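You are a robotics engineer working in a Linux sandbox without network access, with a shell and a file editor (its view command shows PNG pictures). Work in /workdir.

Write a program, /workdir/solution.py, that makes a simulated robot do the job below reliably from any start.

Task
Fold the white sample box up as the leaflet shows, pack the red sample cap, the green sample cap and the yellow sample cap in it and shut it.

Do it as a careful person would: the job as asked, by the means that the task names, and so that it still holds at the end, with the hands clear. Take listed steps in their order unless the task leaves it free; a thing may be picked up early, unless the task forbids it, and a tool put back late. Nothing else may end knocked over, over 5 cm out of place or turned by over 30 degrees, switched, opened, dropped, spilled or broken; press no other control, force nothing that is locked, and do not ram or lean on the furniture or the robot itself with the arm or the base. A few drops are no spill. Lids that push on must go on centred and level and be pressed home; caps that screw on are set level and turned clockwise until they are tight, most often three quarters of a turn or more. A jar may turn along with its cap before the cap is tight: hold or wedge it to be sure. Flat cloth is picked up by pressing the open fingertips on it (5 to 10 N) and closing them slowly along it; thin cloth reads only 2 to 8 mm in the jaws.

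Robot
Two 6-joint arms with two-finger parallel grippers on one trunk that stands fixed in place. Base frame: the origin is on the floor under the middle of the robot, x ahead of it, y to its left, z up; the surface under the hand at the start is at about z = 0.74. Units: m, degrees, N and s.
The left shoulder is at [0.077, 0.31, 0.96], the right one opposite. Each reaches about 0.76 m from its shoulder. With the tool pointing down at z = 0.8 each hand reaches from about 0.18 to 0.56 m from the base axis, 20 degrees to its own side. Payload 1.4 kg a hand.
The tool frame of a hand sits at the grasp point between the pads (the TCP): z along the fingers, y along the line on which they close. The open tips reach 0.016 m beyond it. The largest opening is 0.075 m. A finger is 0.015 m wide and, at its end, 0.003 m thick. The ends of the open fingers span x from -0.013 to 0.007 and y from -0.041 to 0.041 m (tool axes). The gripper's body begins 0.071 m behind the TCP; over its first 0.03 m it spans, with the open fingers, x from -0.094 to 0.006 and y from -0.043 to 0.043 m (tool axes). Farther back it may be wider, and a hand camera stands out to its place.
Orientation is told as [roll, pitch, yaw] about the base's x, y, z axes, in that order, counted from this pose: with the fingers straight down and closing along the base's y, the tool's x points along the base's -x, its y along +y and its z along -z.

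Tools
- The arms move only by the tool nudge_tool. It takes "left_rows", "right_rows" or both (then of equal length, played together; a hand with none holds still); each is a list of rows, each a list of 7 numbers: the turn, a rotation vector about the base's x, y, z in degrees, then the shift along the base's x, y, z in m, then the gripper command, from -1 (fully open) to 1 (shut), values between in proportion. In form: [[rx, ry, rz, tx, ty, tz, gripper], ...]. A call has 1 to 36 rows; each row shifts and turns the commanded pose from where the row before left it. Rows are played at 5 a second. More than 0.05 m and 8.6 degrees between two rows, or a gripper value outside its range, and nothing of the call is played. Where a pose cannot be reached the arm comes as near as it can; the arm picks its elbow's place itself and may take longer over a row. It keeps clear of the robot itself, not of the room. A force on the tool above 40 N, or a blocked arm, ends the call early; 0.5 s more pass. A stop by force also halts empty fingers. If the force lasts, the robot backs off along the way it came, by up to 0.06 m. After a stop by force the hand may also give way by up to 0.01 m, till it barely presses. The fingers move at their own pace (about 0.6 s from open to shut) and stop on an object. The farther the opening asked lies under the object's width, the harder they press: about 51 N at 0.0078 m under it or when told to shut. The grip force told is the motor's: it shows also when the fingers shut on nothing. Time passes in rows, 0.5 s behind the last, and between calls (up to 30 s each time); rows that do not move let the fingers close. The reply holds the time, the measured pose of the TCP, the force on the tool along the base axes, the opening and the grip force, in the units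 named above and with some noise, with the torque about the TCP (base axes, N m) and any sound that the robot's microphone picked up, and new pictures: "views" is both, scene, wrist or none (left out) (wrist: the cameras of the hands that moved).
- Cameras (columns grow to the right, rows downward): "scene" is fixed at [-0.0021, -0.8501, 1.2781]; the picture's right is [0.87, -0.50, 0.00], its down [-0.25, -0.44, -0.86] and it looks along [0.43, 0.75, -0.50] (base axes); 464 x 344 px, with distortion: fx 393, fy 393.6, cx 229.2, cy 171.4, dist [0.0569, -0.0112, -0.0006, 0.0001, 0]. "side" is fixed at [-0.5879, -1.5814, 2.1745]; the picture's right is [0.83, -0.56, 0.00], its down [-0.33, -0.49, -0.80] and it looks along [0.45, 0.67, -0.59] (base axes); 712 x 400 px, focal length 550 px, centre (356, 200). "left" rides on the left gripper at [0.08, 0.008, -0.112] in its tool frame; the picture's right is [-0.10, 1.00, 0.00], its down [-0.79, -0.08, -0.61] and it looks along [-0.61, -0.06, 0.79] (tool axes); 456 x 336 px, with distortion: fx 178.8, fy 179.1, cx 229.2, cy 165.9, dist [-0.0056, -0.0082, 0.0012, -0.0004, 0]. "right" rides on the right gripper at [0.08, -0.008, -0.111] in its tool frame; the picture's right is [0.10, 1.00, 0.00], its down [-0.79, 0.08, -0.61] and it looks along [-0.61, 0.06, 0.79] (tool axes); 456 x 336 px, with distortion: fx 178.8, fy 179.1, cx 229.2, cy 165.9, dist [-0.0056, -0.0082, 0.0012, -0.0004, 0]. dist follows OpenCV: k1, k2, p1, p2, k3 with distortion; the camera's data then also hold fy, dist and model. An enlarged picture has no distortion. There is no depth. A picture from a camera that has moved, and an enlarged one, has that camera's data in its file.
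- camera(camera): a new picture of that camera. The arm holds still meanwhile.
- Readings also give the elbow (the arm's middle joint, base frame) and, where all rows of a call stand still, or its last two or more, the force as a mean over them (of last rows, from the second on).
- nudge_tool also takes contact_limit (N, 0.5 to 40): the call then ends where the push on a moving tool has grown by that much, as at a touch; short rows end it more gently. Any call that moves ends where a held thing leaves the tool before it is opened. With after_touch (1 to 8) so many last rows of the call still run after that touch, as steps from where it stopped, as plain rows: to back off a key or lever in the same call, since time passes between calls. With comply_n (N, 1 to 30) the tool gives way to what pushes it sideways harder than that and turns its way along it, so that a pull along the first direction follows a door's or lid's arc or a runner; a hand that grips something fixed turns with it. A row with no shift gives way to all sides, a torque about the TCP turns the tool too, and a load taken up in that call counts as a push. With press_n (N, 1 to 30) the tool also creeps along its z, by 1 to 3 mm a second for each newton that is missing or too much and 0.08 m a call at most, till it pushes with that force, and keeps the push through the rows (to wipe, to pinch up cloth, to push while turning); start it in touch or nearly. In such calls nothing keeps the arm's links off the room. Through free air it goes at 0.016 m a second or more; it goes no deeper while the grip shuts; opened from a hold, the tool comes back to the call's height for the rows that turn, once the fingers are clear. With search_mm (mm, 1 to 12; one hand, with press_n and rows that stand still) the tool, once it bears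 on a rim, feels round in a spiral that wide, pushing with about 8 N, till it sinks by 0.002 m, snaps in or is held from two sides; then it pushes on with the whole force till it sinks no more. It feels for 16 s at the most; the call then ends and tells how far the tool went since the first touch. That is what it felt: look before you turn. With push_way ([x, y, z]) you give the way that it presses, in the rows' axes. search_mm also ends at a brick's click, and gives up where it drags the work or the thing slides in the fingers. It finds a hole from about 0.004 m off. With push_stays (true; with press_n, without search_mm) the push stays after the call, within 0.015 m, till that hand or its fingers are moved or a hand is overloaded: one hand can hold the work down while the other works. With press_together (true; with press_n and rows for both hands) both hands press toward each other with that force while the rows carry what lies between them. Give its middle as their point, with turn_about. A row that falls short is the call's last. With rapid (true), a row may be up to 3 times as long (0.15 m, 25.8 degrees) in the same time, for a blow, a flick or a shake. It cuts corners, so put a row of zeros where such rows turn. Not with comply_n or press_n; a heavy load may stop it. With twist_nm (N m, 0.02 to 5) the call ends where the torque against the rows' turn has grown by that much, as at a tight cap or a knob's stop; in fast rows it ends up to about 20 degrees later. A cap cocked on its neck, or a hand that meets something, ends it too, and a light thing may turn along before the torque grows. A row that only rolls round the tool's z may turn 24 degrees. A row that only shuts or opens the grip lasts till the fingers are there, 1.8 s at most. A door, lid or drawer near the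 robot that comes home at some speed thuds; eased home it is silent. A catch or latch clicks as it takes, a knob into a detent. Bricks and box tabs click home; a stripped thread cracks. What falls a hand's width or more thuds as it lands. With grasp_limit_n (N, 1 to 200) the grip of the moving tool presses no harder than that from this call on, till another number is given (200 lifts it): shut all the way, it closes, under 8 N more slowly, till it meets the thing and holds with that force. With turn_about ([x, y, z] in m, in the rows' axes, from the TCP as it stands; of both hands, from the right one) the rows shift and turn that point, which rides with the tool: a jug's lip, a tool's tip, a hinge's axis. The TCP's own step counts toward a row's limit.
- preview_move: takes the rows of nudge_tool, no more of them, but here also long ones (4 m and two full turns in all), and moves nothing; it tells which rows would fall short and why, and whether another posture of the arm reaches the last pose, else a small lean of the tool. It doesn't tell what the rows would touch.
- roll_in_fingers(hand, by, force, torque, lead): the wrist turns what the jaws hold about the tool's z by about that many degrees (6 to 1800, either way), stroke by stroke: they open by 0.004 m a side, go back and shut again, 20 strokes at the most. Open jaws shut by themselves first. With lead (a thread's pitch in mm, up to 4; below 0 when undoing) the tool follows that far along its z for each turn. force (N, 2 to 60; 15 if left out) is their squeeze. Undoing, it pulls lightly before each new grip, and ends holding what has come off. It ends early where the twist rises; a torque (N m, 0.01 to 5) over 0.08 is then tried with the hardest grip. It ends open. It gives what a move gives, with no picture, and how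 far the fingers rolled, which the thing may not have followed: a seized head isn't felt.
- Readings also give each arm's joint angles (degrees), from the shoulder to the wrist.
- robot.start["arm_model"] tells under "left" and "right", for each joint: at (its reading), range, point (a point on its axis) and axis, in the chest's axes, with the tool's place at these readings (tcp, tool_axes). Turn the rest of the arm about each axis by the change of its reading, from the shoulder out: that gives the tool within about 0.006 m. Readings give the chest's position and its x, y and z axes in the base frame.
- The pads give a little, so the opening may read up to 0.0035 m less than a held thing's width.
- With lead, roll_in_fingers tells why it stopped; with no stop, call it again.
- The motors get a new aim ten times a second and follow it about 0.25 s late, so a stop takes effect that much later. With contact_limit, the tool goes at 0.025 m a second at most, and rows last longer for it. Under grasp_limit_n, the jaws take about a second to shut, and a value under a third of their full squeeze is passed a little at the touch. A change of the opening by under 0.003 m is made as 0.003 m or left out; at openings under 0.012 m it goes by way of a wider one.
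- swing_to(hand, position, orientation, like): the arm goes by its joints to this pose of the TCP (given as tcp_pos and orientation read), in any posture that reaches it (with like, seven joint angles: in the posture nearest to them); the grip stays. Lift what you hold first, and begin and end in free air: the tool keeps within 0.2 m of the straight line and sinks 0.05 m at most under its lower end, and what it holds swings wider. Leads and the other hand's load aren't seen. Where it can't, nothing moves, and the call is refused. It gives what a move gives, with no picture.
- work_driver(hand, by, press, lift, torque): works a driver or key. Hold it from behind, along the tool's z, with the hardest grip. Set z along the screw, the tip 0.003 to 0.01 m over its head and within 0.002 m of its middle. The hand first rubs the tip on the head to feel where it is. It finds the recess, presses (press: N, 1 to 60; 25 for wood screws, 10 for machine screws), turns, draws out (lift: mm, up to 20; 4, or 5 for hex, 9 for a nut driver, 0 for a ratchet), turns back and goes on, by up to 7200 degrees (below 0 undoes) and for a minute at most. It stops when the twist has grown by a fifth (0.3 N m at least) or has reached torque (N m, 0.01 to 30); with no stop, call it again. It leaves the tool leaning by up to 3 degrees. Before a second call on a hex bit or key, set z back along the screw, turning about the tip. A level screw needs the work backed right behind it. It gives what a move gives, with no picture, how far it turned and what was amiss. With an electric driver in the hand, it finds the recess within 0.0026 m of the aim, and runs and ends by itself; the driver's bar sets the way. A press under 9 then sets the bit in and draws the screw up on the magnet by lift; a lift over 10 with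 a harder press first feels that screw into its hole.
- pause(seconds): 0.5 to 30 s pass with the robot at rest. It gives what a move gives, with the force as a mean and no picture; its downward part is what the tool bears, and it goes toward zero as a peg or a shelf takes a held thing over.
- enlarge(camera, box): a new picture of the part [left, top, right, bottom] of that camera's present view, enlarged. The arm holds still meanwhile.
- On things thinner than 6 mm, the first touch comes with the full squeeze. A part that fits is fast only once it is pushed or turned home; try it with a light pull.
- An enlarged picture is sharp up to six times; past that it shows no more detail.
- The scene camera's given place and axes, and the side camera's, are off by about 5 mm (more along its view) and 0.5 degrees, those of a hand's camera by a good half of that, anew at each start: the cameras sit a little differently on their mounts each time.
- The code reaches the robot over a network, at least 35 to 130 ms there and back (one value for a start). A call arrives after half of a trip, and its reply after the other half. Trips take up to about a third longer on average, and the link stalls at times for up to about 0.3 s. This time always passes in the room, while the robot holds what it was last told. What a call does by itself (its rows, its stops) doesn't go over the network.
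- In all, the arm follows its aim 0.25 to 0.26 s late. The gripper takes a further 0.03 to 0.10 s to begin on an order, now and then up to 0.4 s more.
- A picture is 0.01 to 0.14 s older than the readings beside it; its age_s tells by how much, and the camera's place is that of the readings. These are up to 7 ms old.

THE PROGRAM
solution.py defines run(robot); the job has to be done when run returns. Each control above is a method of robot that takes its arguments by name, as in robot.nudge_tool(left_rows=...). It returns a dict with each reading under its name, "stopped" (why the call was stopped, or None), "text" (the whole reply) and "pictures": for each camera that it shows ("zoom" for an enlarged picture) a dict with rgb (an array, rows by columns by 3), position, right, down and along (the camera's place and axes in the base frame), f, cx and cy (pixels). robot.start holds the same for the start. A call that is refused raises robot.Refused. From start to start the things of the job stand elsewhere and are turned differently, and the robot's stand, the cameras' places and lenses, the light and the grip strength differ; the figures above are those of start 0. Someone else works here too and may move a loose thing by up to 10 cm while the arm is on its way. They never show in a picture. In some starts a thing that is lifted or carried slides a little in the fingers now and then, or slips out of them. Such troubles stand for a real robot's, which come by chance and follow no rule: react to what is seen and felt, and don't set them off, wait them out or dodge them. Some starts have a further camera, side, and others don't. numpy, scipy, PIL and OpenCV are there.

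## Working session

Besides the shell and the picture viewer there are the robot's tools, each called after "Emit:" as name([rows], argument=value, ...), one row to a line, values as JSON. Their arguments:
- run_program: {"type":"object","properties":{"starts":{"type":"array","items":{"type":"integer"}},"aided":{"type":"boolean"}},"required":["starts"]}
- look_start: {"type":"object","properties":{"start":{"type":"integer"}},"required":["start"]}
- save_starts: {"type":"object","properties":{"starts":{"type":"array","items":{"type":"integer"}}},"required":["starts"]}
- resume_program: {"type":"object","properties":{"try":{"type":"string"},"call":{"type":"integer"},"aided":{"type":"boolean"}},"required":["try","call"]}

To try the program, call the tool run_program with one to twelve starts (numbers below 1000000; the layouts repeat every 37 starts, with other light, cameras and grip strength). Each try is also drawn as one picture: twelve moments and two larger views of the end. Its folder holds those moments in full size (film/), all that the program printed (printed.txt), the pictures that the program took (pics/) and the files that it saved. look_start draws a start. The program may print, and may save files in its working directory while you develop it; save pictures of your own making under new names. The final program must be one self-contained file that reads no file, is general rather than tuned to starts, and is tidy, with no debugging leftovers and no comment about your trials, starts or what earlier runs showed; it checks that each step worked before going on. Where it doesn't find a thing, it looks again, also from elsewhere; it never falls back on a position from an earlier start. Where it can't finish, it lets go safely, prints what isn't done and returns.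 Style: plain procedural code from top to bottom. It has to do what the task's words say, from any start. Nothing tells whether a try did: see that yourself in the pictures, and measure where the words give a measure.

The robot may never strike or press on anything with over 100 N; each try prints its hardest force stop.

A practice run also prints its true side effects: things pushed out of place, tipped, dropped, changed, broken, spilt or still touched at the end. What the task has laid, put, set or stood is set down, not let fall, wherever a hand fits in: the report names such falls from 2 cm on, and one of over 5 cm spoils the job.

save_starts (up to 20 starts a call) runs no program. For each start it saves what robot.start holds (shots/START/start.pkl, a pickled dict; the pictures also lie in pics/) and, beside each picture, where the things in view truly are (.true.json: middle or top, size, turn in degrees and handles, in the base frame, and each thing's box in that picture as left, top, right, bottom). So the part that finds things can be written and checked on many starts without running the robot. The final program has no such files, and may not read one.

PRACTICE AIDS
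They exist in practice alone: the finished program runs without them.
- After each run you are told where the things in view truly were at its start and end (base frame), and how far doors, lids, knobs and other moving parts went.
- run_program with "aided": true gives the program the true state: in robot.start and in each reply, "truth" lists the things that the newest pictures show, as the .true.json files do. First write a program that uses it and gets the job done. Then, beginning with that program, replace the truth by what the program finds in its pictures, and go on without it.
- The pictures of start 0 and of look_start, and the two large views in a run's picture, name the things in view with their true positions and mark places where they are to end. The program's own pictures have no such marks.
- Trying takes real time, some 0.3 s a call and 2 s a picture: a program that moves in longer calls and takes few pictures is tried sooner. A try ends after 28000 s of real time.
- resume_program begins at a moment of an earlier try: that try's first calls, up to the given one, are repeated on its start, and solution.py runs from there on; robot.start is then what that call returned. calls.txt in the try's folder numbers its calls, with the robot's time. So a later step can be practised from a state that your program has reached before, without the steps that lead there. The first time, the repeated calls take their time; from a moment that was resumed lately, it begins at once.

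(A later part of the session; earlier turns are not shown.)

```bash
cd /workdir; cat src/a_base.py src/b_move.py
```

```text
"""Fold the mailer box as its leaflet shows, pack the three sample caps and shut the lid.

Lengths are in mm, angles in degrees and forces in N. The box frame has its origin under the middle of the box's
floor, y toward the lid and z up. The hand cameras fit a hinged model of the card to each picture; that gives the
box's place, its fold angles and the errors of the arms' readings. The arms are soft, so a wanted force is made by
commanding the pose that the joints' springs need for it.
"""
import re
from collections import namedtuple
from types import SimpleNamespace

import cv2
import numpy as np
from numpy.linalg import inv, norm
from scipy.spatial.transform import Rotation

HANDS = ('left', 'right')
X, Y, Z = np.eye(3)
TIP = 16 * Z
TABLE_Z = 740
POINTING_DOWN = np.diag([-1., 1, -1])
JOINTS = [0, 1, 3, 4, 5, 6]
STIFFNESS = np.array([80, 80, 80, 10, 10, 10]) * 1000.
CAP_RADIUS, CAP_HEIGHT = 29, 26
COLOURS = ('red', 'green', 'yellow')

S = SimpleNamespace()


class Mishap(Exception):
    """A move went wrong; the step can be tried again."""


class Failed(Exception):
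    """The job can't be finished."""


# ---------------------------------------------------------------- geometry

def rot(v):
    return Rotation.from_rotvec(np.radians(np.asarray(v, float))).as_matrix()


def rotvec(R):
    return np.degrees(Rotation.from_matrix(R[:3, :3]).as_rotvec())


def frame(R=np.eye(3), p=(0, 0, 0)):
    T = np.eye(4)
    T[:3, :3], T[:3, 3] = R, p
    return T


def twist(x):
    return frame(rot(x[3:6]), x[:3])


def turn_about(point, v):
    R = rot(v)
    return frame(R, point - R @ point)


def flat_frame(x, y, yaw, z=TABLE_Z):
    return frame(rot(yaw * Z), (x, y, z))


def apply(T, P):
    return np.asarray(P, float) @ T[:3, :3].T + T[:3, 3]


def vec(x=0, y=0, z=0):
    return np.array([x, y, z], float)


def unit(v):
    return v / np.maximum(norm(v, axis=-1, keepdims=True), 1e-9)


def cos_sin(a):
    return np.cos(np.radians(a)), np.sin(np.radians(a))


def wrap(a):
    return (a + 180) % 360 - 180


def other(h):
    return 'left' if h == 'right' else 'right'


# ---------------------------------------------------------------- the arms and their errors

def read_pose(h):
    R = Rotation.from_euler('xyz', S.reading[h + '_orientation'], degrees=True).as_matrix()
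    return frame(R @ POINTING_DOWN, np.array(S.reading[h + '_tcp_pos']) * 1000)


def read_joints(h):
    return np.array(S.reading[h + '_joint angles'])[JOINTS]


def opening(h):
    return S.reading[h + '_gripper_width'] * 1000


def nearest_rotation(A):
    U, _, V = np.linalg.svd(A)
    return U @ V


def arm_model(start, h):
    m = start['arm_model'][h]
    chest = frame(nearest_rotation(np.array(start['chest axes']).T), np.array(start['chest position']) * 1000)
    tool = chest @ frame(nearest_rotation(np.array(m['tool_axes']).T), np.array(m['tcp']) * 1000)
    return SimpleNamespace(at=np.array(m['at'])[JOINTS], range=np.array(m['range'])[JOINTS], tool=tool,
                           points=apply(chest, np.array(m['point'])[JOINTS] * 1000),
                           axes=unit(np.array(m['axis'])[JOINTS] @ chest[:3, :3].T))


def forward(h, q):
    """The tool's pose, and a point and the axis of each joint."""
    m = S.arm[h]
    T, points, axes = np.eye(4), np.zeros((6, 3)), np.zeros((6, 3))
    for i, R in enumerate(rot(m.axes * (q - m.at)[:, None])):
        points[i], axes[i] = apply(T, m.points[i]), T[:3, :3] @ m.axes[i]
        T = T @ frame(R, m.points[i] - R @ m.points[i])
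    return T @ m.tool, points, axes


def inverse(h, T):
    """Joint angles for a pose, and by how much they miss it."""
    m = S.arm[h]
    d = T[:3, 3] - m.points[0]
    q = np.array([np.degrees(np.arctan2(d[1], d[0])) * m.axes[0, 2], 45, 85, 40, 90, 0])
    for _ in range(50):
        now, points, axes = forward(h, q)
        e = np.r_[T[:3, 3] - now[:3, 3], 200 * np.radians(rotvec(T @ inv(now)))]
        if norm(e) < 0.05:
            break
        J = np.c_[np.cross(axes, now[:3, 3] - points), 200 * axes].T
        dq = np.degrees(np.linalg.solve(J.T @ J + 10 * np.eye(6), J.T @ e))
        q = np.clip(q + dq * min(1, 20 / np.abs(dq).max()), *m.range.T)
    return q, norm(e)


# The estimate holds the box's x, y, yaw and z, and for each arm: joint offsets, joint scale errors, the error of
# its base, and what is left over at the hand in its present posture.
ARM_PART = {'left': slice(4, 28), 'right': slice(28, 52)}
ARM_SPREAD = np.array([1, 1, 1.5, 2, 2, 3] + [0.5] * 6 + [2.5, 2.5, 2.5, 0.4, 1, 0.3] + [1.2] * 3 + [0.4] * 3)


def box_frame(x=None):
    return flat_frame(*(S.estimate if x is None else x)[:4])


def true_pose(h, T, q, x=None):
    e = (S.estimate if x is None else x)[ARM_PART[h]]
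    base = frame(p=S.arm[h].points[0])
    return (base @ twist(e[12:18]) @ inv(base) @ forward(h, q + e[:6] + e[6:12] * np.radians(q))[0]
            @ inv(forward(h, q)[0]) @ T @ twist(e[18:]))


def hand_in_box(h):
    return inv(box_frame()) @ true_pose(h, read_pose(h), read_joints(h))


def where(h, at=TIP):
    return apply(hand_in_box(h), at)


def hand_parts(w):
    """Convex parts of a hand in its tool frame: the fingers, then the body."""
    tip = [(7, 0, 16), (-6, 0, 16), (7, 3, 16), (-6, 3, 16)]
    middle = [(7, 0, -12), (7, 8, -12), (-32, 0, -12), (-32, 8, -12)]
    root = [(7, 0, -64), (7, 29, -64), (-96, 0, -55), (-96, 12, -55)]
    fingers = [(np.array(p, float) + w / 2 * Y) * [1, s, 1] for p in (tip + middle, middle + root) for s in (1, -1)]
    return fingers + [np.array([(x, y, z) for x in (8, -96) for y in (-46, 46) for z in (-60, -150)], float)]


CAMERA_BODY = np.array([(x, y, z) for x in (68, 110) for y in (-24, 24) for z in (-102, -140)], float)

# ---------------------------------------------------------------- motion

# An aim puts the tool's point `at` on P with the orientation R (box frame), the jaws at w, pushing with F.
Aim = namedtuple('Aim', 'P R w F at', defaults=(0, vec(), TIP))


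def pointing(camera, *leans):
    """Fingers down with the camera toward that azimuth of the box; then the body leans toward (x, y), pair by pair."""
    R = rot((camera + 180) * Z) @ POINTING_DOWN
    for x, y in leans:
        R = rot((-y, x, 0)) @ R
    return R


def fingertip(R, toward, w):
    """The tip of the finger that lies toward the given direction."""
    return TIP + np.sign(R[:, 1] @ toward) * w / 2 * Y


def shifted(a, d):
    return a._replace(P=a.P + d, F=vec())


def wanted_pose(a):
    return box_frame() @ frame(a.R, a.P - a.R @ a.at)


def in_reach(h, a):
    q, miss = inverse(h, wanted_pose(a))
    return miss < 1 and q[2] > 32 and np.abs(q[:, None] - S.arm[h].range).min() > 4


def eased(h, a, also=(), most=30):
    """The aim's orientation, leant toward the shoulder as far as the reach asks."""
    d = unit((apply(inv(box_frame()), S.arm[h].points[0]) - a.P) * [1, 1, 0])
    for lean in np.arange(0, most + 1, 3):
        R = rot(lean * np.cross(Z, d)) @ a.R
        if all(in_reach(h, a._replace(P=P, R=R)) for P in (a.P, *also)):
            break
    return R


def springs(h, q, a):
    """The joints' deflection that makes an aim's force, and the share of it at which the arm isn't taken for blocked."""
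    now, points, axes = forward(h, q)
    J = np.cross(axes, apply(now, a.at) - points)
    give = J @ box_frame()[:3, :3] @ a.F / STIFFNESS
    return np.degrees(give), 68 / max(norm(give @ J) - 2.7 * norm(a.F), 68)


def command(h, a):
    """The pose to command for an aim, and the jaws' opening."""
    T = wanted_pose(a)
    q, _ = inverse(h, T)
    give, share = springs(h, q, a)
    T = forward(h, q + share * give)[0] @ inv(forward(h, q)[0]) @ T @ inv(true_pose(h, T, q)) @ T
    return frame(p=S.bias[h][:3]) @ turn_about(apply(T, a.at), S.bias[h][3:]) @ T, a.w


def call(name, **arguments):
    try:
        reply = getattr(S.robot, name)(**arguments)
    except S.robot.Refused as refusal:
        raise Mishap(str(refusal))
    if 'left_tcp_pos' in reply:
        S.reading = reply
    S.clicks += sum(str(v).count('click') for k, v in reply.items() if 'sound' in k or 'heard' in k)
    return reply


def part_way(A, B, t):
    return frame(rot(t * rotvec(B @ inv(A))) @ A[:3, :3], A[:3, 3] + t * (B - A)[:3, 3])


def steps_to(h, goals, step, turn):
    out, last = [], S.sent[h][0]
    for T, w in goals:
        n = max(1, int(np.ceil(max(norm((T - last)[:3, 3]) / step, norm(rotvec(T @ inv(last))) / turn) - 1e-6)))
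        out += [(part_way(last, T, i / n), w) for i in range(1, n + 1)]
        last = T
    return out


def row_between(A, B, w):
    return [float(v) for v in (*rotvec(B @ inv(A)), *(B - A)[:3, 3] / 1000, np.clip(1 - w / 37.5, -1, 1))]


def play(goals, step=20, turn=8, wait=0, **options):
    """Send commanded poses as rows, the hands in step. A row that falls short ends its call; the rest is sent anew."""
    paths = {h: steps_to(h, G, step, turn) for h, G in goals.items()}
    n = max(map(len, paths.values())) + wait
    paths = {h: path + path[-1:] * (n - len(path)) for h, path in paths.items()}
    for _ in range(n // 36 + 4):
        poses = {h: [S.sent[h]] + steps_to(h, path[:36], 49, 8.5)[:36] for h, path in paths.items()}
        count = max(map(len, poses.values())) - 1
        poses = {h: P + P[-1:] * (count + 1 - len(P)) for h, P in poses.items()}
        rows = {h + '_rows': [row_between(A, B, w) for (A, _), (B, w) in zip(P, P[1:])] for h, P in poses.items()}
        reply = call('nudge_tool', **rows, **options)
        short = {h: re.search(r'row (\d+):.*?short by ([\d.]+) m and ([\d.]+)', str(v)) for h in paths
                 for k, v in reply.items() if k.startswith(h + ' hand out of reach')}
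        count = min([count] + [int(m[1]) for m in short.values() if m])
        for h, P in poses.items():
            (A, _), (B, w) = P[count - 1:count + 1]
            if short.get(h):
                missed = (1000 * float(short[h][2]) + 3 * float(short[h][3])) / (
                    norm((B - A)[:3, 3]) + 3 * norm(rotvec(B @ inv(A))) + 0.1)
                B = part_way(B, A, min(missed, 1))
            S.sent[h] = read_pose(h) if reply.get('stopped') else B, w
        if reply.get('stopped'):
            raise Mishap(reply['stopped'])
        paths = {h: path[count:] for h, path in paths.items()}
        if not any(paths.values()):
            return
    raise Mishap('an arm cannot get to where it is wanted')


def take_stock(h):
    """In free air a hand stands where it was sent; if it doesn't, its command is taken from its reading."""
    T, (sent, w) = read_pose(h), S.sent[h]
    astray = norm((T - sent)[:3, 3]) > 9 or norm(rotvec(T @ inv(sent))) > 3
    if astray:
        S.sent[h] = T, w
    return astray


def move(h, *aims, steady=True, **options):
    """Move one hand through its aims. A hand that holds the box down answers the push, and the box follows it."""
    goals, o = {h: [command(h, a) for a in aims]}, other(h)
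    if S.holding[o] and steady:
        goals[o] = [holding_command(o, -0.8 * aims[-1].F)]
    play(goals, **options)
    if S.holding[o]:
        now = apply(box_frame(), where(o))
        S.estimate[:2] += (now - S.held_at)[:2]
        S.held_at = now


def learn(h, a, gain=1., most=60):
    """Take the hand's lag behind an aim into its later commands."""
    T, B = hand_in_box(h), box_frame()[:3, :3]
    e = a.P - apply(T, a.at)
    S.bias[h] = S.bias[h] + gain * np.r_[B @ e, B @ rotvec(a.R @ T[:3, :3].T)]
    S.bias[h][:3] *= min(1, most / max(norm(S.bias[h][:3]), 1e-6))
    S.bias[h][3:] = np.clip(S.bias[h][3:], -12, 12)
    return norm(e)


def forget(h):
    S.bias[h] = np.zeros(6)


def settle(h, a, times=2, step=15):
    for i in range(times):
        move(h, a, step=step, wait=1)
        miss = learn(h, a, 0.7 if i else 1)
        if miss > 25:
            raise Mishap('the %s hand is held up' % h)
        if miss < 1.5:
            break


def trace(h, aims, gain=0.7, most=40, step=15, limit=28, **options):
    for a in aims:
        move(h, a, step=step, turn=5, wait=1, **options)
        if learn(h, a, gain, most) > limit:
            raise Mishap('the %s hand is held up' % h)


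def lowest(T):
    return apply(T, np.vstack(hand_parts(40) + [CAMERA_BODY]))[:, 2].min() - S.estimate[3]


def travel(h, a, clear=75):
    """Go through free air by the joints, with the hand kept above everything on the table."""
    forget(h)
    start, (goal, w) = S.sent[h][0], command(h, a)
    q0, q1 = inverse(h, start)[0], inverse(h, goal)[0]
    n = int(max(np.abs(q1 - q0).max() / 7, norm((goal - start)[:3, 3]) / 35)) + 1
    path = [start]
    for t in np.arange(1, n) / n:
        path.append(frame(forward(h, q0 + t * (q1 - q0))[0][:3, :3], start[:3, 3] + t * (goal - start)[:3, 3]))
    path = [frame(p=max(0, clear - lowest(T)) * Z) @ T for T in path + [goal]]
    play({h: [(T, w) for T in path + [goal]]}, step=40, turn=8.4, wait=1)
    if take_stock(h):
        if norm((S.sent[h][0] - goal)[:3, 3]) > 40:
            raise Mishap('the %s hand is held up' % h)
        play({h: [(goal, w)]}, wait=1)


def from_table(P, R):
    """An aim given in the robot's base frame, with heights above the table."""
    B = inv(box_frame())
    return Aim(apply(B, P + S.estimate[3] * Z), B[:3, :3] @ R)


def park(h, clear=75):
    release(h)
    a = from_table(vec(280, 380 if h == 'left' else -380, 200), POINTING_DOWN)
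    if norm(where(h) - a.P) > 30:
        travel(h, a._replace(w=75), clear)


def holding_command(h, side=vec()):
    q, _ = inverse(h, wanted_pose(S.holding[h]))
    for share in np.arange(1, 0.3, -0.05):
        a = S.holding[h]._replace(F=side * [1, 1, 0] + share * S.holding[h].F)
        if springs(h, q, a)[1] == 1:
            break
    return command(h, a)


def hold(h, P, R, force=18):
    """Press the card down on the table with the shut fingertips."""
    if S.holding[h] and norm(S.holding[h].P - P) < 1:
        return
    release(h)
    a = Aim(P, eased(h, Aim(P, R), [P + 70 * Z]), F=-force * Z)
    travel(h, shifted(a, 70 * Z))
    look(h)
    move(h, shifted(a, 8 * Z), step=25)
    move(h, a._replace(F=-2 * Z), step=4, wait=1)
    S.holding[h] = a
    play({h: [holding_command(h)]}, step=25, wait=1)
    S.held_at = apply(box_frame(), where(h))


def release(h):
    a, S.holding[h] = S.holding[h], None
    if a:
        move(h, shifted(a, 0), shifted(a, 85 * Z), step=25)


def back_off():
    """Stop pushing, let go, and lift both hands straight up."""
    S.holding = dict.fromkeys(HANDS)
    for h in HANDS:
        T, w = read_pose(h), opening(h)
        if w > 1 and S.reading[h + '_grasp_force'] > 3:
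            w = min(75, w + 18)
        forget(h)
        try:
            play({h: [(T, w)]}, step=30, wait=3, grasp_limit_n=200)
            play({h: [(frame(p=max(0, 90 - lowest(T)) * Z) @ T, w)]}, step=15, wait=1)
        except Mishap as trouble:
            print('While backing off:', trouble)
        take_stock(h)
```

```bash
cd /workdir; cat src/c_see.py
```

```text
# ---------------------------------------------------------------- the card

def panel(parent, corners, folds, cuts=()):
    """A convex panel of the flat card; its first edge is its hinge. `cuts` are further edges: start, end, outward."""
    V = np.array(corners, float)
    E = np.roll(V, -1, 0) - V
    N = unit(E[:, ::-1] * [1, -1])
    N *= np.sign(((V - V.mean(0)) * N).sum(1))[:, None]
    edges = [(V[i], E[i], N[i], i in folds) for i in range(len(V))]
    edges += [(np.array(a), np.subtract(b, a), n, False) for a, b, n in cuts]
    rim = []
    for start, e, n, fold in edges:
        k = max(1, int(norm(e) / 5))
        rim += [(*(start + e * (j + 0.5) / k), *n, fold) for j in range(k)]
    return SimpleNamespace(parent=parent, corners=V, normals=N, offsets=(V * N).sum(1), rim=np.array(rim),
                           axis=np.cross(vec(*-N[0]), Z), hinge=vec(*V[0], 1.5))


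def band(parent, half, y0, y1, folds, end=None, cuts=()):
    return panel(parent, [(-half, y0), (half, y0), (end or half, y1), (-(end or half), y1)], folds, cuts)


def card_model():
    slots = [((x, -84.5 + 2.4 * s), (x + 36, -84.5 + 2.4 * s), (0, -s)) for x in (-65.5, 29.5) for s in (1, -1)]
    tabs = [((x, -200), (x + 34, -200), (0, -1)) for x in (-64, 30)]
    card = {'floor': band(None, 86.4, -91.6, 91.6, (0, 1, 2, 3), cuts=slots),
            'front': band('floor', 88, -91.6, -142.6, (0, 2)),
            'top': band('front', 83.5, -142.6, -149.6, (0, 2)),
            'inner': band('top', 83.5, -149.6, -197, (0,), 82, tabs),
            'back': band('floor', 87, 91.6, 142.6, (0, 2)),
            'lid': band('back', 82, 142.6, 316, (0, 1, 2, 3)),
            'flap': band('lid', 77, 316, 359, (0,), 66)}
    inner = card['inner']
    inner.rim = inner.rim[(inner.rim[:, 1] != -197) | (np.abs(np.abs(inner.rim[:, 0]) - 47) > 19)]
    for s in (1, -1):
        def ear(t, end):
            corners = [(89.7, 88.2), (136.1, 88.2), (136.1, 127), (126, end), (89.7, end)]
            return panel(('side', s), np.multiply(corners, (s, t)), (0,))
        wing = [(82, 146), (82, 309), (125.5, 292), (125.5, 196.5), (116, 175), (103, 159), (93, 151.5)]
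        side = [(86.4, -88.2), (86.4, 88.2), (138, 88.2), (138, -88.2)]
        card['side', s] = panel('floor', np.multiply(side, (s, 1)), (0, 1, 3))
        card['ear', s, -1], card['ear', s, 1] = ear(-1, 147), ear(1, 145.5)
        card['wing', s] = panel('lid', np.multiply(wing, (s, 1)), (0,))
    return card


CARD = card_model()
PANELS = list(CARD)
HINGES = PANELS[1:]


def carried_by(name):
    """The panel and all that hang on it."""
    return [name] + [k for n in HINGES if CARD[n].parent == name for k in carried_by(n)]


def panel_frames(angles):
    F = {'floor': np.eye(4)}
    for n in HINGES:
        F[n] = F[CARD[n].parent] @ turn_about(CARD[n].hinge, CARD[n].axis * angles[n])
    return F


def card_corners(angles):
    F = panel_frames(angles)
    return [apply(F[n], np.c_[p.corners, np.full(len(p.corners), 1.5)]) for n, p in CARD.items()]


def first_hit(F, eye, P, own, grow):
    """How far along the rays from the eye to P (1 at P) another panel is met."""
    nearest = np.full(len(P), np.inf)
    for j, (n, p) in enumerate(CARD.items()):
        e, D = apply(inv(F[n]), eye), (P - eye) @ F[n][:3, :3]
        t = (1.5 - e[2]) / np.where(np.abs(D[:, 2]) < 1e-6, 1e-6, D[:, 2])
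        inside = ((e[:2] + t[:, None] * D[:, :2]) @ p.normals.T < p.offsets + grow).all(1)
        nearest = np.where(inside & (t > 0) & (own != j), np.minimum(nearest, t), nearest)
    return nearest


def outline(view, C, angles, leave_out=()):
    """Points at which a camera at C sees white card end against the table or against a brown cut edge."""
    F, eye, rows = panel_frames(angles), C[:3, 3], []
    for j, (n, p) in enumerate(CARD.items()):
        if n not in leave_out:
            e, k = apply(inv(F[n]), eye), len(p.rim)
            up = np.sign(e[2] - 1.5)
            P, N = np.c_[p.rim[:, :2], np.full(k, 1.5 + 1.5 * up)], np.c_[p.rim[:, 2:4], np.zeros(k)]
            out = unit(np.cross(np.cross(N, Z), e - P))
            out *= np.sign(np.einsum('ni,ni->n', out, N - 0.05 * up * Z))[:, None]
            rows.append(np.c_[apply(F[n], P), apply(F[n], P - 3 * up * Z), out @ F[n][:3, :3].T, np.full(k, j),
                              p.rim[:, 4], -3 * up * out[:, 2], 45 * (out * N).sum(1)])
    A = np.vstack(rows)
    Q = apply(inv(C), A[:, :3])
    A = A[(Q[:, 2] > 20) & (np.abs(Q[:, :2]).max(1) < 1.6 * Q[:, 2]) & (sample(view.hidden, project(view, Q), 1) < 0.01)]
    P, back, out, (own, fold, cut_width, face_width) = A[:, :3], A[:, 3:6], A[:, 6:9], A[:, 9:].T
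    far = norm(P - eye, axis=1)
    pixel = far / view.f
    aside = 3 * out * pixel[:, None]
    seen = first_hit(F, eye, P, own, 1) > 1 - 2.5 / far
    cut = (fold == 0) & (cut_width > 1.2 * pixel) & (first_hit(F, eye, (P + 2 * back) / 3, own, 0.3) > 1 - 1 / far)
    white = (face_width > 3 * pixel) | np.isfinite(first_hit(F, eye, P - aside, own, -1))
    first = seen & white & (cut | np.isinf(first_hit(F, eye, P + aside, own, 1)))
    behind = first_hit(F, eye, back + aside, own, -1)
    second = seen & cut & np.isfinite(behind) & (behind > 1 + 8 / far)
    ok = np.r_[np.flatnonzero(first), np.flatnonzero(second)]
    P, out = np.vstack([P[first], back[second]]), np.vstack([out[first], -out[second]])
    Q = apply(inv(C), P)
    U = project(view, Q)
    D = np.stack([(project(view, Q + 0.01 * r) - U) / 0.01 for r in C[:3, :3]], -1)
    across = unit(np.einsum('nij,nj->ni', D, np.cross(out, P - eye))[:, ::-1] * [1, -1])
    across *= np.sign(np.einsum('ni,nij,nj->n', across, D, out))[:, None]
    return SimpleNamespace(P=P, U=U, across=across, gradient=np.einsum('ni,nij->nj', across, D), frames=F,
                           panel=own[ok].astype(int), noise=np.hypot(0.6, (0.5 + 0.5 * fold[ok]) / pixel[ok]))


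# ---------------------------------------------------------------- pictures

def project(view, Q):
    z = np.maximum(Q[..., 2], 1e-6)
    x, y = np.clip(Q[..., 0] / z, -1.9, 1.9), np.clip(Q[..., 1] / z, -1.9, 1.9)
    k1, k2, p1, p2, k3 = view.dist
    r = x * x + y * y
    return np.stack([view.f * (x * k + 2 * p1 * x * y + p2 * (r + 2 * x * x)) + view.cx,
                     view.fy * (y * k + p1 * (r + 2 * y * y) + 2 * p2 * x * y) + view.cy], -1)


def sample(image, U, outside=0):
    V = U.reshape(-1, 2).astype(np.float32)
    grid = np.vstack([V, np.zeros((1000 - len(V) % 1000, 2), np.float32)]).reshape(-1, 1000, 2)
    values = cv2.remap(image.astype(np.float32), grid, None, cv2.INTER_LINEAR, borderValue=outside)
    return values.ravel()[:len(V)].reshape(U.shape[:-1])


def peak_shift(profile, i):
    k = np.arange(len(i))
    i = np.clip(i, 1, profile.shape[1] - 2)
    a, b, c = profile[k, i - 1], profile[k, i], profile[k, i + 1]
    return np.clip(0.5 * (a - c) / np.minimum(a - 2 * b + c, -1e-6), -1, 1)


def make_view(h, picture):
    """A picture split into what tells white card from brown table, with the robot's own parts masked."""
    rgb = cv2.GaussianBlur(picture['rgb'].astype(np.float32), (0, 0), 0.6)
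    R, G, B = rgb.transpose(2, 0, 1)
    warm, off = (R - B) / (R + B + 20), np.abs(G - (R + B) / 2)
    brown = (warm > 0.19) & (warm < 0.6) & (off < 0.2 * (R - B))
    ratio = np.median(B[brown] / R[brown]) if brown.sum() > 500 else 0.45
    view = SimpleNamespace(h=h, T=read_pose(h), q=read_joints(h), w=opening(h), rgb=rgb, warm=warm, brown=brown,
                           white=B - ratio * R, pale=(np.abs(warm - 0.02) < 0.14) & (off < 0.08 * G + 4) & (G > 85),
                           f=picture['f'], fy=picture.get('fy', picture['f']), cx=picture['cx'], cy=picture['cy'],
                           dist=picture.get('dist', np.zeros(5)))
    if h not in S.mount:
        axes = nearest_rotation(np.array([picture[k] for k in ('right', 'down', 'along')]).T)
        S.mount[h] = inv(view.T) @ frame(axes, np.array(picture['position']) * 1000)
    if view.w > 50 and len(S.mounts_seen[h]) < 5:
        S.mounts_seen[h].append(fit_mount(view))
        places, weights = zip(*S.mounts_seen[h])
        S.mount[h][:3, 3] = np.average(places, 0, np.array(weights) ** 8 + 1e-9)
    o = other(h)
    T, points, _ = forward(o, read_joints(o))
    cube = 40 * np.array([(x, y, z) for x in (1, -1) for y in (1, -1) for z in (1, -1)])
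    wrist = apply(T, (-44, 0, -150))
    links = [np.vstack([a + cube, b + cube]) for a, b in ((wrist, points[3]), (points[3], points[2]))]
    theirs = [apply(T, P) for P in hand_parts(opening(o)) + [CAMERA_BODY]] + links
    mask = np.zeros(R.shape, np.uint8)
    for P in hand_parts(view.w) + [apply(inv(view.T), P) for P in theirs]:
        Q = apply(inv(S.mount[h]), P)
        Q = Q[Q[:, 2] > 3]
        if len(Q) > 2:
            cv2.fillConvexPoly(mask, cv2.convexHull(project(view, Q).round().astype(np.int32)), 1)
    view.hidden = cv2.dilate(mask, np.ones((5, 5), np.uint8)).astype(np.float32)
    return view


def take_view(h):
    return make_view(h, call('camera', camera=h)['pictures'][h])


def camera_pose(view, x=None):
    return true_pose(view.h, view.T, view.q, x) @ S.mount[view.h]


def fit_mount(view):
    """Where the camera truly sits on its hand, from the outline of the open fingers; and how well that fits."""
    zi, zo = np.arange(14, -21, -3.), np.arange(14, -29, -3.)
    inner = np.c_[np.interp(-zi, [-14, -8, 20], [-7, -13, -38.4]), np.interp(-zi, [-14, 0, 20], [0.3, 0.6, 1.8]), zi]
    outer = np.c_[6 + 0 * zo, np.interp(-zo, [-14, -8, 11, 28], [2.8, 4, 7.3, 14.3]), zo]
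    P = np.vstack([inner, outer, (6, 1.2, 14.9)]) + view.w / 2 * Y
    along = np.array([(0.68, 0, 0.73)] * len(zi) + [(0, -0.25, 0.97)] * len(zo) + [Y])
    out = np.array([-Y] * len(zi) + [Y] * len(zo) + [Z])
    P, along, out = [np.vstack([A, A * [1, -1, 1]]) for A in (P, along, out)]
    M, x = S.mount[view.h], vec()

    def pixels(x, P):
        return project(view, apply(inv(M), P) - x)

    for reach in (10, 7, 4, 3, 3):
        U, t = pixels(x, P), np.arange(-reach, reach + 0.1, 0.5)
        n = unit((pixels(x, P + along) - U)[:, ::-1] * [1, -1])
        n *= np.sign(((pixels(x, P + out) - U) * n).sum(1))[:, None]
        deep, inside, outside = [sample(view.rgb[..., 0], U[:, None] + (t + d)[:, None] * n[:, None])
                                 for d in (-2, -0.8, 0.8)]
        rise = (outside - inside) * (deep < 115)
        r = t[rise.argmax(1)] + 0.5 * peak_shift(rise, rise.argmax(1))
        J, d = np.stack([((pixels(x + e, P) - U) * n).sum(1) for e in np.eye(3)], 1), vec()
        for scale in (0.5, 0.3, 0.2, 0.15):
            w = np.clip(rise.max(1) / 25, 0, 1) ** 2 / (1 + ((r - J @ d) / (scale * reach)) ** 2)
            d = np.linalg.solve(J.T @ (J * w[:, None]) + 0.01 * np.eye(3), J.T @ (w * r) - 0.01 * x)
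        x = x + d
    return apply(M, x), (np.abs(r - J @ d) < 0.7).mean()


def find_edges(view, o, spread):
    """For each outline point: how far across the outline a step from white to brown or dark lies, and how clear it is."""
    t = np.arange(-np.ceil(2.5 * spread.max()) - 2, np.ceil(2.5 * spread.max()) + 2.5)
    G = o.U[:, None] + t[:, None] * o.across[:, None]
    white, warm, red, t = sample(view.white, G), sample(view.warm, G), sample(view.rgb[..., 0], G), t[2:-2]
    drop, inside = white[:, 1:-3] - white[:, 3:-1], np.minimum(warm[:, :-4], warm[:, 1:-3])
    browner = (np.maximum(warm[:, 3:-1], warm[:, 4:]) - inside) / 0.08
    darker = (0.75 - red[:, 4:] / (red[:, :-4] + 1)) / 0.15 * (red[:, :-4] > 80)
    tint = np.clip(np.maximum(browner, darker), 0, 1)
    clear = np.clip(5 * drop / (np.maximum(white[:, :-4], white[:, 1:-3]).clip(0) + 25), 0, 1) * tint
    clear *= (inside < 0.17) & (sample(view.hidden, G, 1)[:, 2:-2] < 0.01) & (np.abs(t) <= 2.5 * spread[:, None] + 0.5)
    clear[:, 1:-1] *= (drop[:, 1:-1] >= drop[:, :-2]) & (drop[:, 1:-1] > drop[:, 2:])
    clear[:, [0, -1]] = 0
    i = (clear * np.exp(-0.5 * (t / (1.6 * spread[:, None])) ** 2)).argmax(1)
    return t[i] + peak_shift(drop, i), clear[np.arange(len(i)), i]


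def fit_card(view, C0, cov, angles0, doubt, leave_out=()):
    """Refine the camera's pose in the box frame, and the doubtful hinge angles, on the card's edges."""
    free = [n for n in HINGES if doubt[n] > 0 and n not in leave_out]
    moves = np.array([[p in carried_by(n) for n in free] for p in PANELS], float)
    prior = np.diag([0.] * 6 + [doubt[n] ** -2. for n in free])
    prior[:6, :6] = inv(cov)
    x, unsure = np.zeros(len(prior)), inv(prior)
    fit = SimpleNamespace(C=C0, angles=angles0, hits=0, share=0)
    for turn in range(10):
        o = outline(view, fit.C, fit.angles, leave_out)
        if len(o.P) < 10:
            return SimpleNamespace(hits=0, share=0)
        swings = [np.cross(o.frames[n][:3, :3] @ CARD[n].axis, o.P - apply(o.frames[n], CARD[n].hinge)) for n in free]
        J = np.column_stack([-o.gradient, np.radians(np.cross(o.gradient, o.P - fit.C[:3, 3]))]
                            + [np.radians((s * o.gradient).sum(1)) * moves[o.panel, i] for i, s in enumerate(swings)])
        spread = np.clip(np.sqrt(np.einsum('ni,ij,nj->n', J, unsure, J)), 1.2, 9)
        r, clear = find_edges(view, o, spread)
        d = np.zeros(len(x))
        for scale in (1, 0.7, 0.5, 0.35, 0.35):
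            w = clear / (6 * o.noise ** 2) / (1 + ((r - J @ d) / np.maximum(scale * spread, 1.5 * o.noise)) ** 2) ** 2
            post = inv(J.T @ (J * w[:, None]) + prior)
            d = post @ (J.T @ (w * r) - prior @ x)
        x, unsure = x + d, 0.25 * unsure + post
        hit = (clear > 0.15) & (np.abs(r - J @ d) < 2.2 * o.noise)
        fit = SimpleNamespace(C=frame(rot(x[3:6]) @ C0[:3, :3], C0[:3, 3] + x[:3]), shift=x[:6], cov=post[:6, :6],
                              angles={**angles0, **{n: angles0[n] + a for n, a in zip(free, x[6:])}},
                              doubt=dict(zip(free, np.sqrt(np.diag(post))[6:])), hits=hit.sum(), share=hit.mean(),
                              hit=hit, outline=o)
        if turn >= 3 and np.abs(J @ d).max() < 0.3 and spread.max() < 2.5:
            break
    return fit


def scan_hinge(view, C, name, leave_out):
    """The angle of a hinge, out of all it may have, that fits the picture best."""
    angles = np.arange(*S.unknown[name], 2.5)
    scores = -np.minimum(((angles - S.angle[name]) / 12) ** 2, 3)
    for i, a in enumerate(angles):
        o = outline(view, C, {**S.angle, name: a}, leave_out)
        if len(o.P):
            r, clear = find_edges(view, o, np.full(len(o.P), 1.4))
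            scores[i] += (np.minimum(2 * clear, 1) * np.exp(-0.5 * (r / (o.noise + 1)) ** 2) - 0.35).sum()
    rivals = scores[np.abs(angles - angles[scores.argmax()]) > 15]
    return angles[scores.argmax()], scores.max() - (rivals.max() if len(rivals) else -np.inf)


def expect(name, angle, doubt=3, anywhere=None):
    """Note what a hinge should have come to; `anywhere` is the range in which to search for it."""
    S.angle[name], S.doubt[name] = angle, doubt
    if anywhere:
        S.unknown[name] = anywhere


def may_have_moved(mm, degrees):
    S.cov[:3, :3] += np.diag([mm, mm, degrees]) ** 2


def predicted_camera(view):
    """The camera's pose in the box frame, how it depends on the estimate, and the estimate's covariance."""
    part = ARM_PART[view.h]
    rest = np.arange(part.stop - 6, part.stop)
    x, cov = S.estimate.copy(), S.cov.copy()
    x[rest], cov[rest], cov[:, rest] = 0, 0, 0
    cov[rest, rest] = ARM_SPREAD[-6:] ** 2
    C, H = inv(box_frame(x)) @ camera_pose(view, x), np.zeros((6, len(x)))
    for i in [0, 1, 2, 3, *range(part.start, part.stop)]:
        y = x + 0.05 * np.eye(len(x))[i]
        D = inv(box_frame(y)) @ camera_pose(view, y)
        H[:, i] = np.r_[(D - C)[:3, 3], rotvec(D @ inv(C))] / 0.05
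    return C, H, x, cov


def fits(fit):
    return fit.hits >= 30 and fit.share > 0.62 or fit.hits >= 15 and fit.share > 0.85


def absorb(view):
    """Update the box, the hinges and the arm's errors from a view. False if the card isn't where it was expected."""
    C, H, x, cov = predicted_camera(view)
    V = H @ cov @ H.T

    def unknown():
        return [k for n in S.unknown for k in carried_by(n)]

    fit = fit_card(view, C, V, S.angle, S.doubt, unknown())
    if not fits(fit):
        return False
    if S.unknown:
        for name in [n for n in HINGES if n in S.unknown]:
            others = [k for n in S.unknown if n != name for k in carried_by(n)]
            if name not in others:
                angle, margin = scan_hinge(view, fit.C, name, others)
                if margin > 3.5:
                    expect(name, angle)
                    del S.unknown[name]
        again = fit_card(view, C, V, S.angle, S.doubt, unknown())
        fit = again if fits(again) else fit
    gain = cov @ H.T @ inv(V)
    S.estimate, S.cov = x + gain @ fit.shift, cov + gain @ (fit.cov - V) @ gain.T
    S.angle = dict(fit.angles)
    S.doubt.update({n: max(d, 1.) for n, d in fit.doubt.items()})
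    for h in HANDS:
        if S.holding[h]:
            S.held_at = apply(box_frame(), where(h))
    return True


GRID_X, GRID_Y, CELL = np.arange(60, 900, 5.), np.arange(-850, 600, 5.), 5.
GRID = np.stack(np.meshgrid(GRID_X, GRID_Y, indexing='ij'), -1)


def from_above(view, image):
    """A picture laid on the table's plane; zero where the view shows nothing of it."""
    Q = apply(inv(camera_pose(view)), np.dstack([GRID, np.full(GRID.shape[:2], S.estimate[3])]))
    U = project(view, Q)
    good = (Q[..., 2] > 20) & (np.abs(Q[..., :2]).max(-1) < 1.6 * Q[..., 2]) & (norm(Q, axis=-1) < 720)
    return sample(image, U) * good * (sample(view.hidden, U, 1) < 0.01)


def draw(polygons, origin, shape):
    mask = np.zeros(shape, np.uint8)
    for P in polygons:
        cv2.fillConvexPoly(mask, ((P[:, :2] - origin)[:, ::-1] / CELL * 16).round().astype(np.int32), 1, shift=4)
    return mask


def grown(mask, mm):
    return cv2.distanceTransform((mask == 0).astype(np.uint8), cv2.DIST_L2, 5) * CELL <= mm


def search(view, yaws):
    """Look for the box anywhere in a view, by its shape against the table, and take the place that fits best."""
    seen = from_above(view, view.pale * 1. - view.brown).astype(np.float32)
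    seen = np.pad(seen, 80)
    eye = apply(inv(box_frame()), camera_pose(view)[:3, 3])
    shadow = [eye + (P - eye) * eye[2] / np.maximum(eye[2] - P[:, 2:], 0.4 * eye[2]) for P in card_corners(S.angle)]
    found = []
    for yaw in yaws:
        inside = draw([P @ rot(yaw * Z).T for P in shadow], -400, (161, 161)) > 0
        shape = 0.25 * inside + 0.75 * (inside & grown(~inside, 25)) - (grown(inside, 25) & ~inside)
        score = cv2.matchTemplate(seen, shape.astype(np.float32), cv2.TM_CCORR)
        found.append((score.max(), *GRID[np.unravel_index(score.argmax(), score.shape)], yaw))
    before, tried = (S.estimate.copy(), S.cov.copy()), []
    S.cov[:3], S.cov[:, :3] = 0, 0
    may_have_moved(12, 3)
    for _, *place in sorted(found, reverse=True):
        if len(tried) < 4 and all(abs(wrap(place[2] - t[2][2])) > 12 for t in tried):
            S.estimate[:3] = place
            C, H, _, cov = predicted_camera(view)
            fit = fit_card(view, C, H @ cov @ H.T, S.angle, S.doubt, [k for n in S.unknown for k in carried_by(n)])
            tried.append((fits(fit), fit.hits * fit.share, place))
    good, score, S.estimate[:3] = max(tried)
    if good and score > 60 and absorb(view):
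        return True
    S.estimate, S.cov = before
    return False


def sees_box(view):
    for mm, degrees in ((3, 1), (12, 4)):
        may_have_moved(mm, degrees)
        if absorb(view):
            return True
    return False


def look(h):
    if not sees_box(take_view(h)):
        raise Mishap('the %s camera does not see the box where it was' % h)


def inspect(h):
    """Look at the box until all its folds are known, from higher up and from the sides if need be."""
    a = Aim(where(h), hand_in_box(h)[:3, :3], S.sent[h][1])
    for d in (vec(), vec(0, 0, 40), vec(45, 0, 55), vec(-45, 0, 55)):
        if d.any():
            if not in_reach(h, shifted(a, d)):
                continue
            move(h, shifted(a, d), step=30, wait=1)
        if sees_box(take_view(h)) and not S.unknown:
            return
    raise Mishap('not all folds are seen')


def colour_mask(view, colour):
    R, G, B = view.rgb.transpose(2, 0, 1)
    mask = {'red': (R > 40) & (R - G > 0.42 * R) & (np.abs(G - B) < 0.26 * (R - B)),
            'green': (G > 25) & (G - R > 0.15 * G) & (G - B > 0.2 * G),
            'yellow': (R > 50) & (G - B > 0.46 * R) & (G > 0.66 * R) & (G < 1.1 * R)}[colour]
    return cv2.morphologyEx((mask & (view.hidden == 0)).astype(np.uint8), cv2.MORPH_CLOSE, np.ones((3, 3), np.uint8))


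def find_cap(view, colour):
    """The middle of an upright cap of that colour on the table, from the rays that graze it, and how much is seen.

    The cap's outer wall takes on the table's colour, so an outline that falls short there counts for little.
    """
    C, best = camera_pose(view), (None, 0)
    K = np.array([[view.f, 0, view.cx], [0, view.fy, view.cy], [0, 0, 1]])
    covered = cv2.dilate(view.hidden, np.ones((5, 5), np.uint8))
    for contour in cv2.findContours(colour_mask(view, colour), cv2.RETR_EXTERNAL, cv2.CHAIN_APPROX_NONE)[0]:
        U = contour[:, 0].astype(float)
        U = U[(sample(covered, U + 2, 1) + sample(covered, U - 2, 1)) < 0.01]
        if len(U) < 20:
            continue
        rays = np.c_[cv2.undistortPoints(U[:, None], K, np.array(view.dist, float))[:, 0], np.ones(len(U))] @ C[:3, :3].T
        if rays[:, 2].max() > -0.2:
            continue
        low, high = [(C[:3, 3] + rays * (S.estimate[3] + z - C[2, 3]) / rays[:, 2:])[:, :2] for z in (1, CAP_HEIGHT)]
        middle = (low + high).mean(0) / 2
        pixel = norm(vec(*middle, S.estimate[3]) - C[:3, 3]) / view.f
        for scale in (20, 20, 12, 8, 5, 3, 2, 2, 2, 2):
            t = np.clip(((middle - low) * (high - low)).sum(1) / (((high - low) ** 2).sum(1) + 1e-6), 0, 1)
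            d = low + t[:, None] * (high - low) - middle
            r, n = norm(d, axis=1) - CAP_RADIUS + 0.5 * pixel, unit(d)
            wall_missed = (t < 0.9) & (r < -pixel)
            w = np.where(wall_missed, 0.03, 1) / (1 + (r / scale) ** 2) ** 2
            middle = middle + np.linalg.solve(n.T @ (n * w[:, None]) + 0.5 * np.eye(2), n.T @ (w * r))
        near = np.abs(r) < 1.5 + 1.2 * pixel
        share = len(np.unique(np.arctan2(*n[near].T) // (np.pi / 12))) / 24
        if near.mean() > 0.4 and pixel < 4.2 and middle[0] > S.edge and share > best[1]:
            best = middle, share
    return best
```

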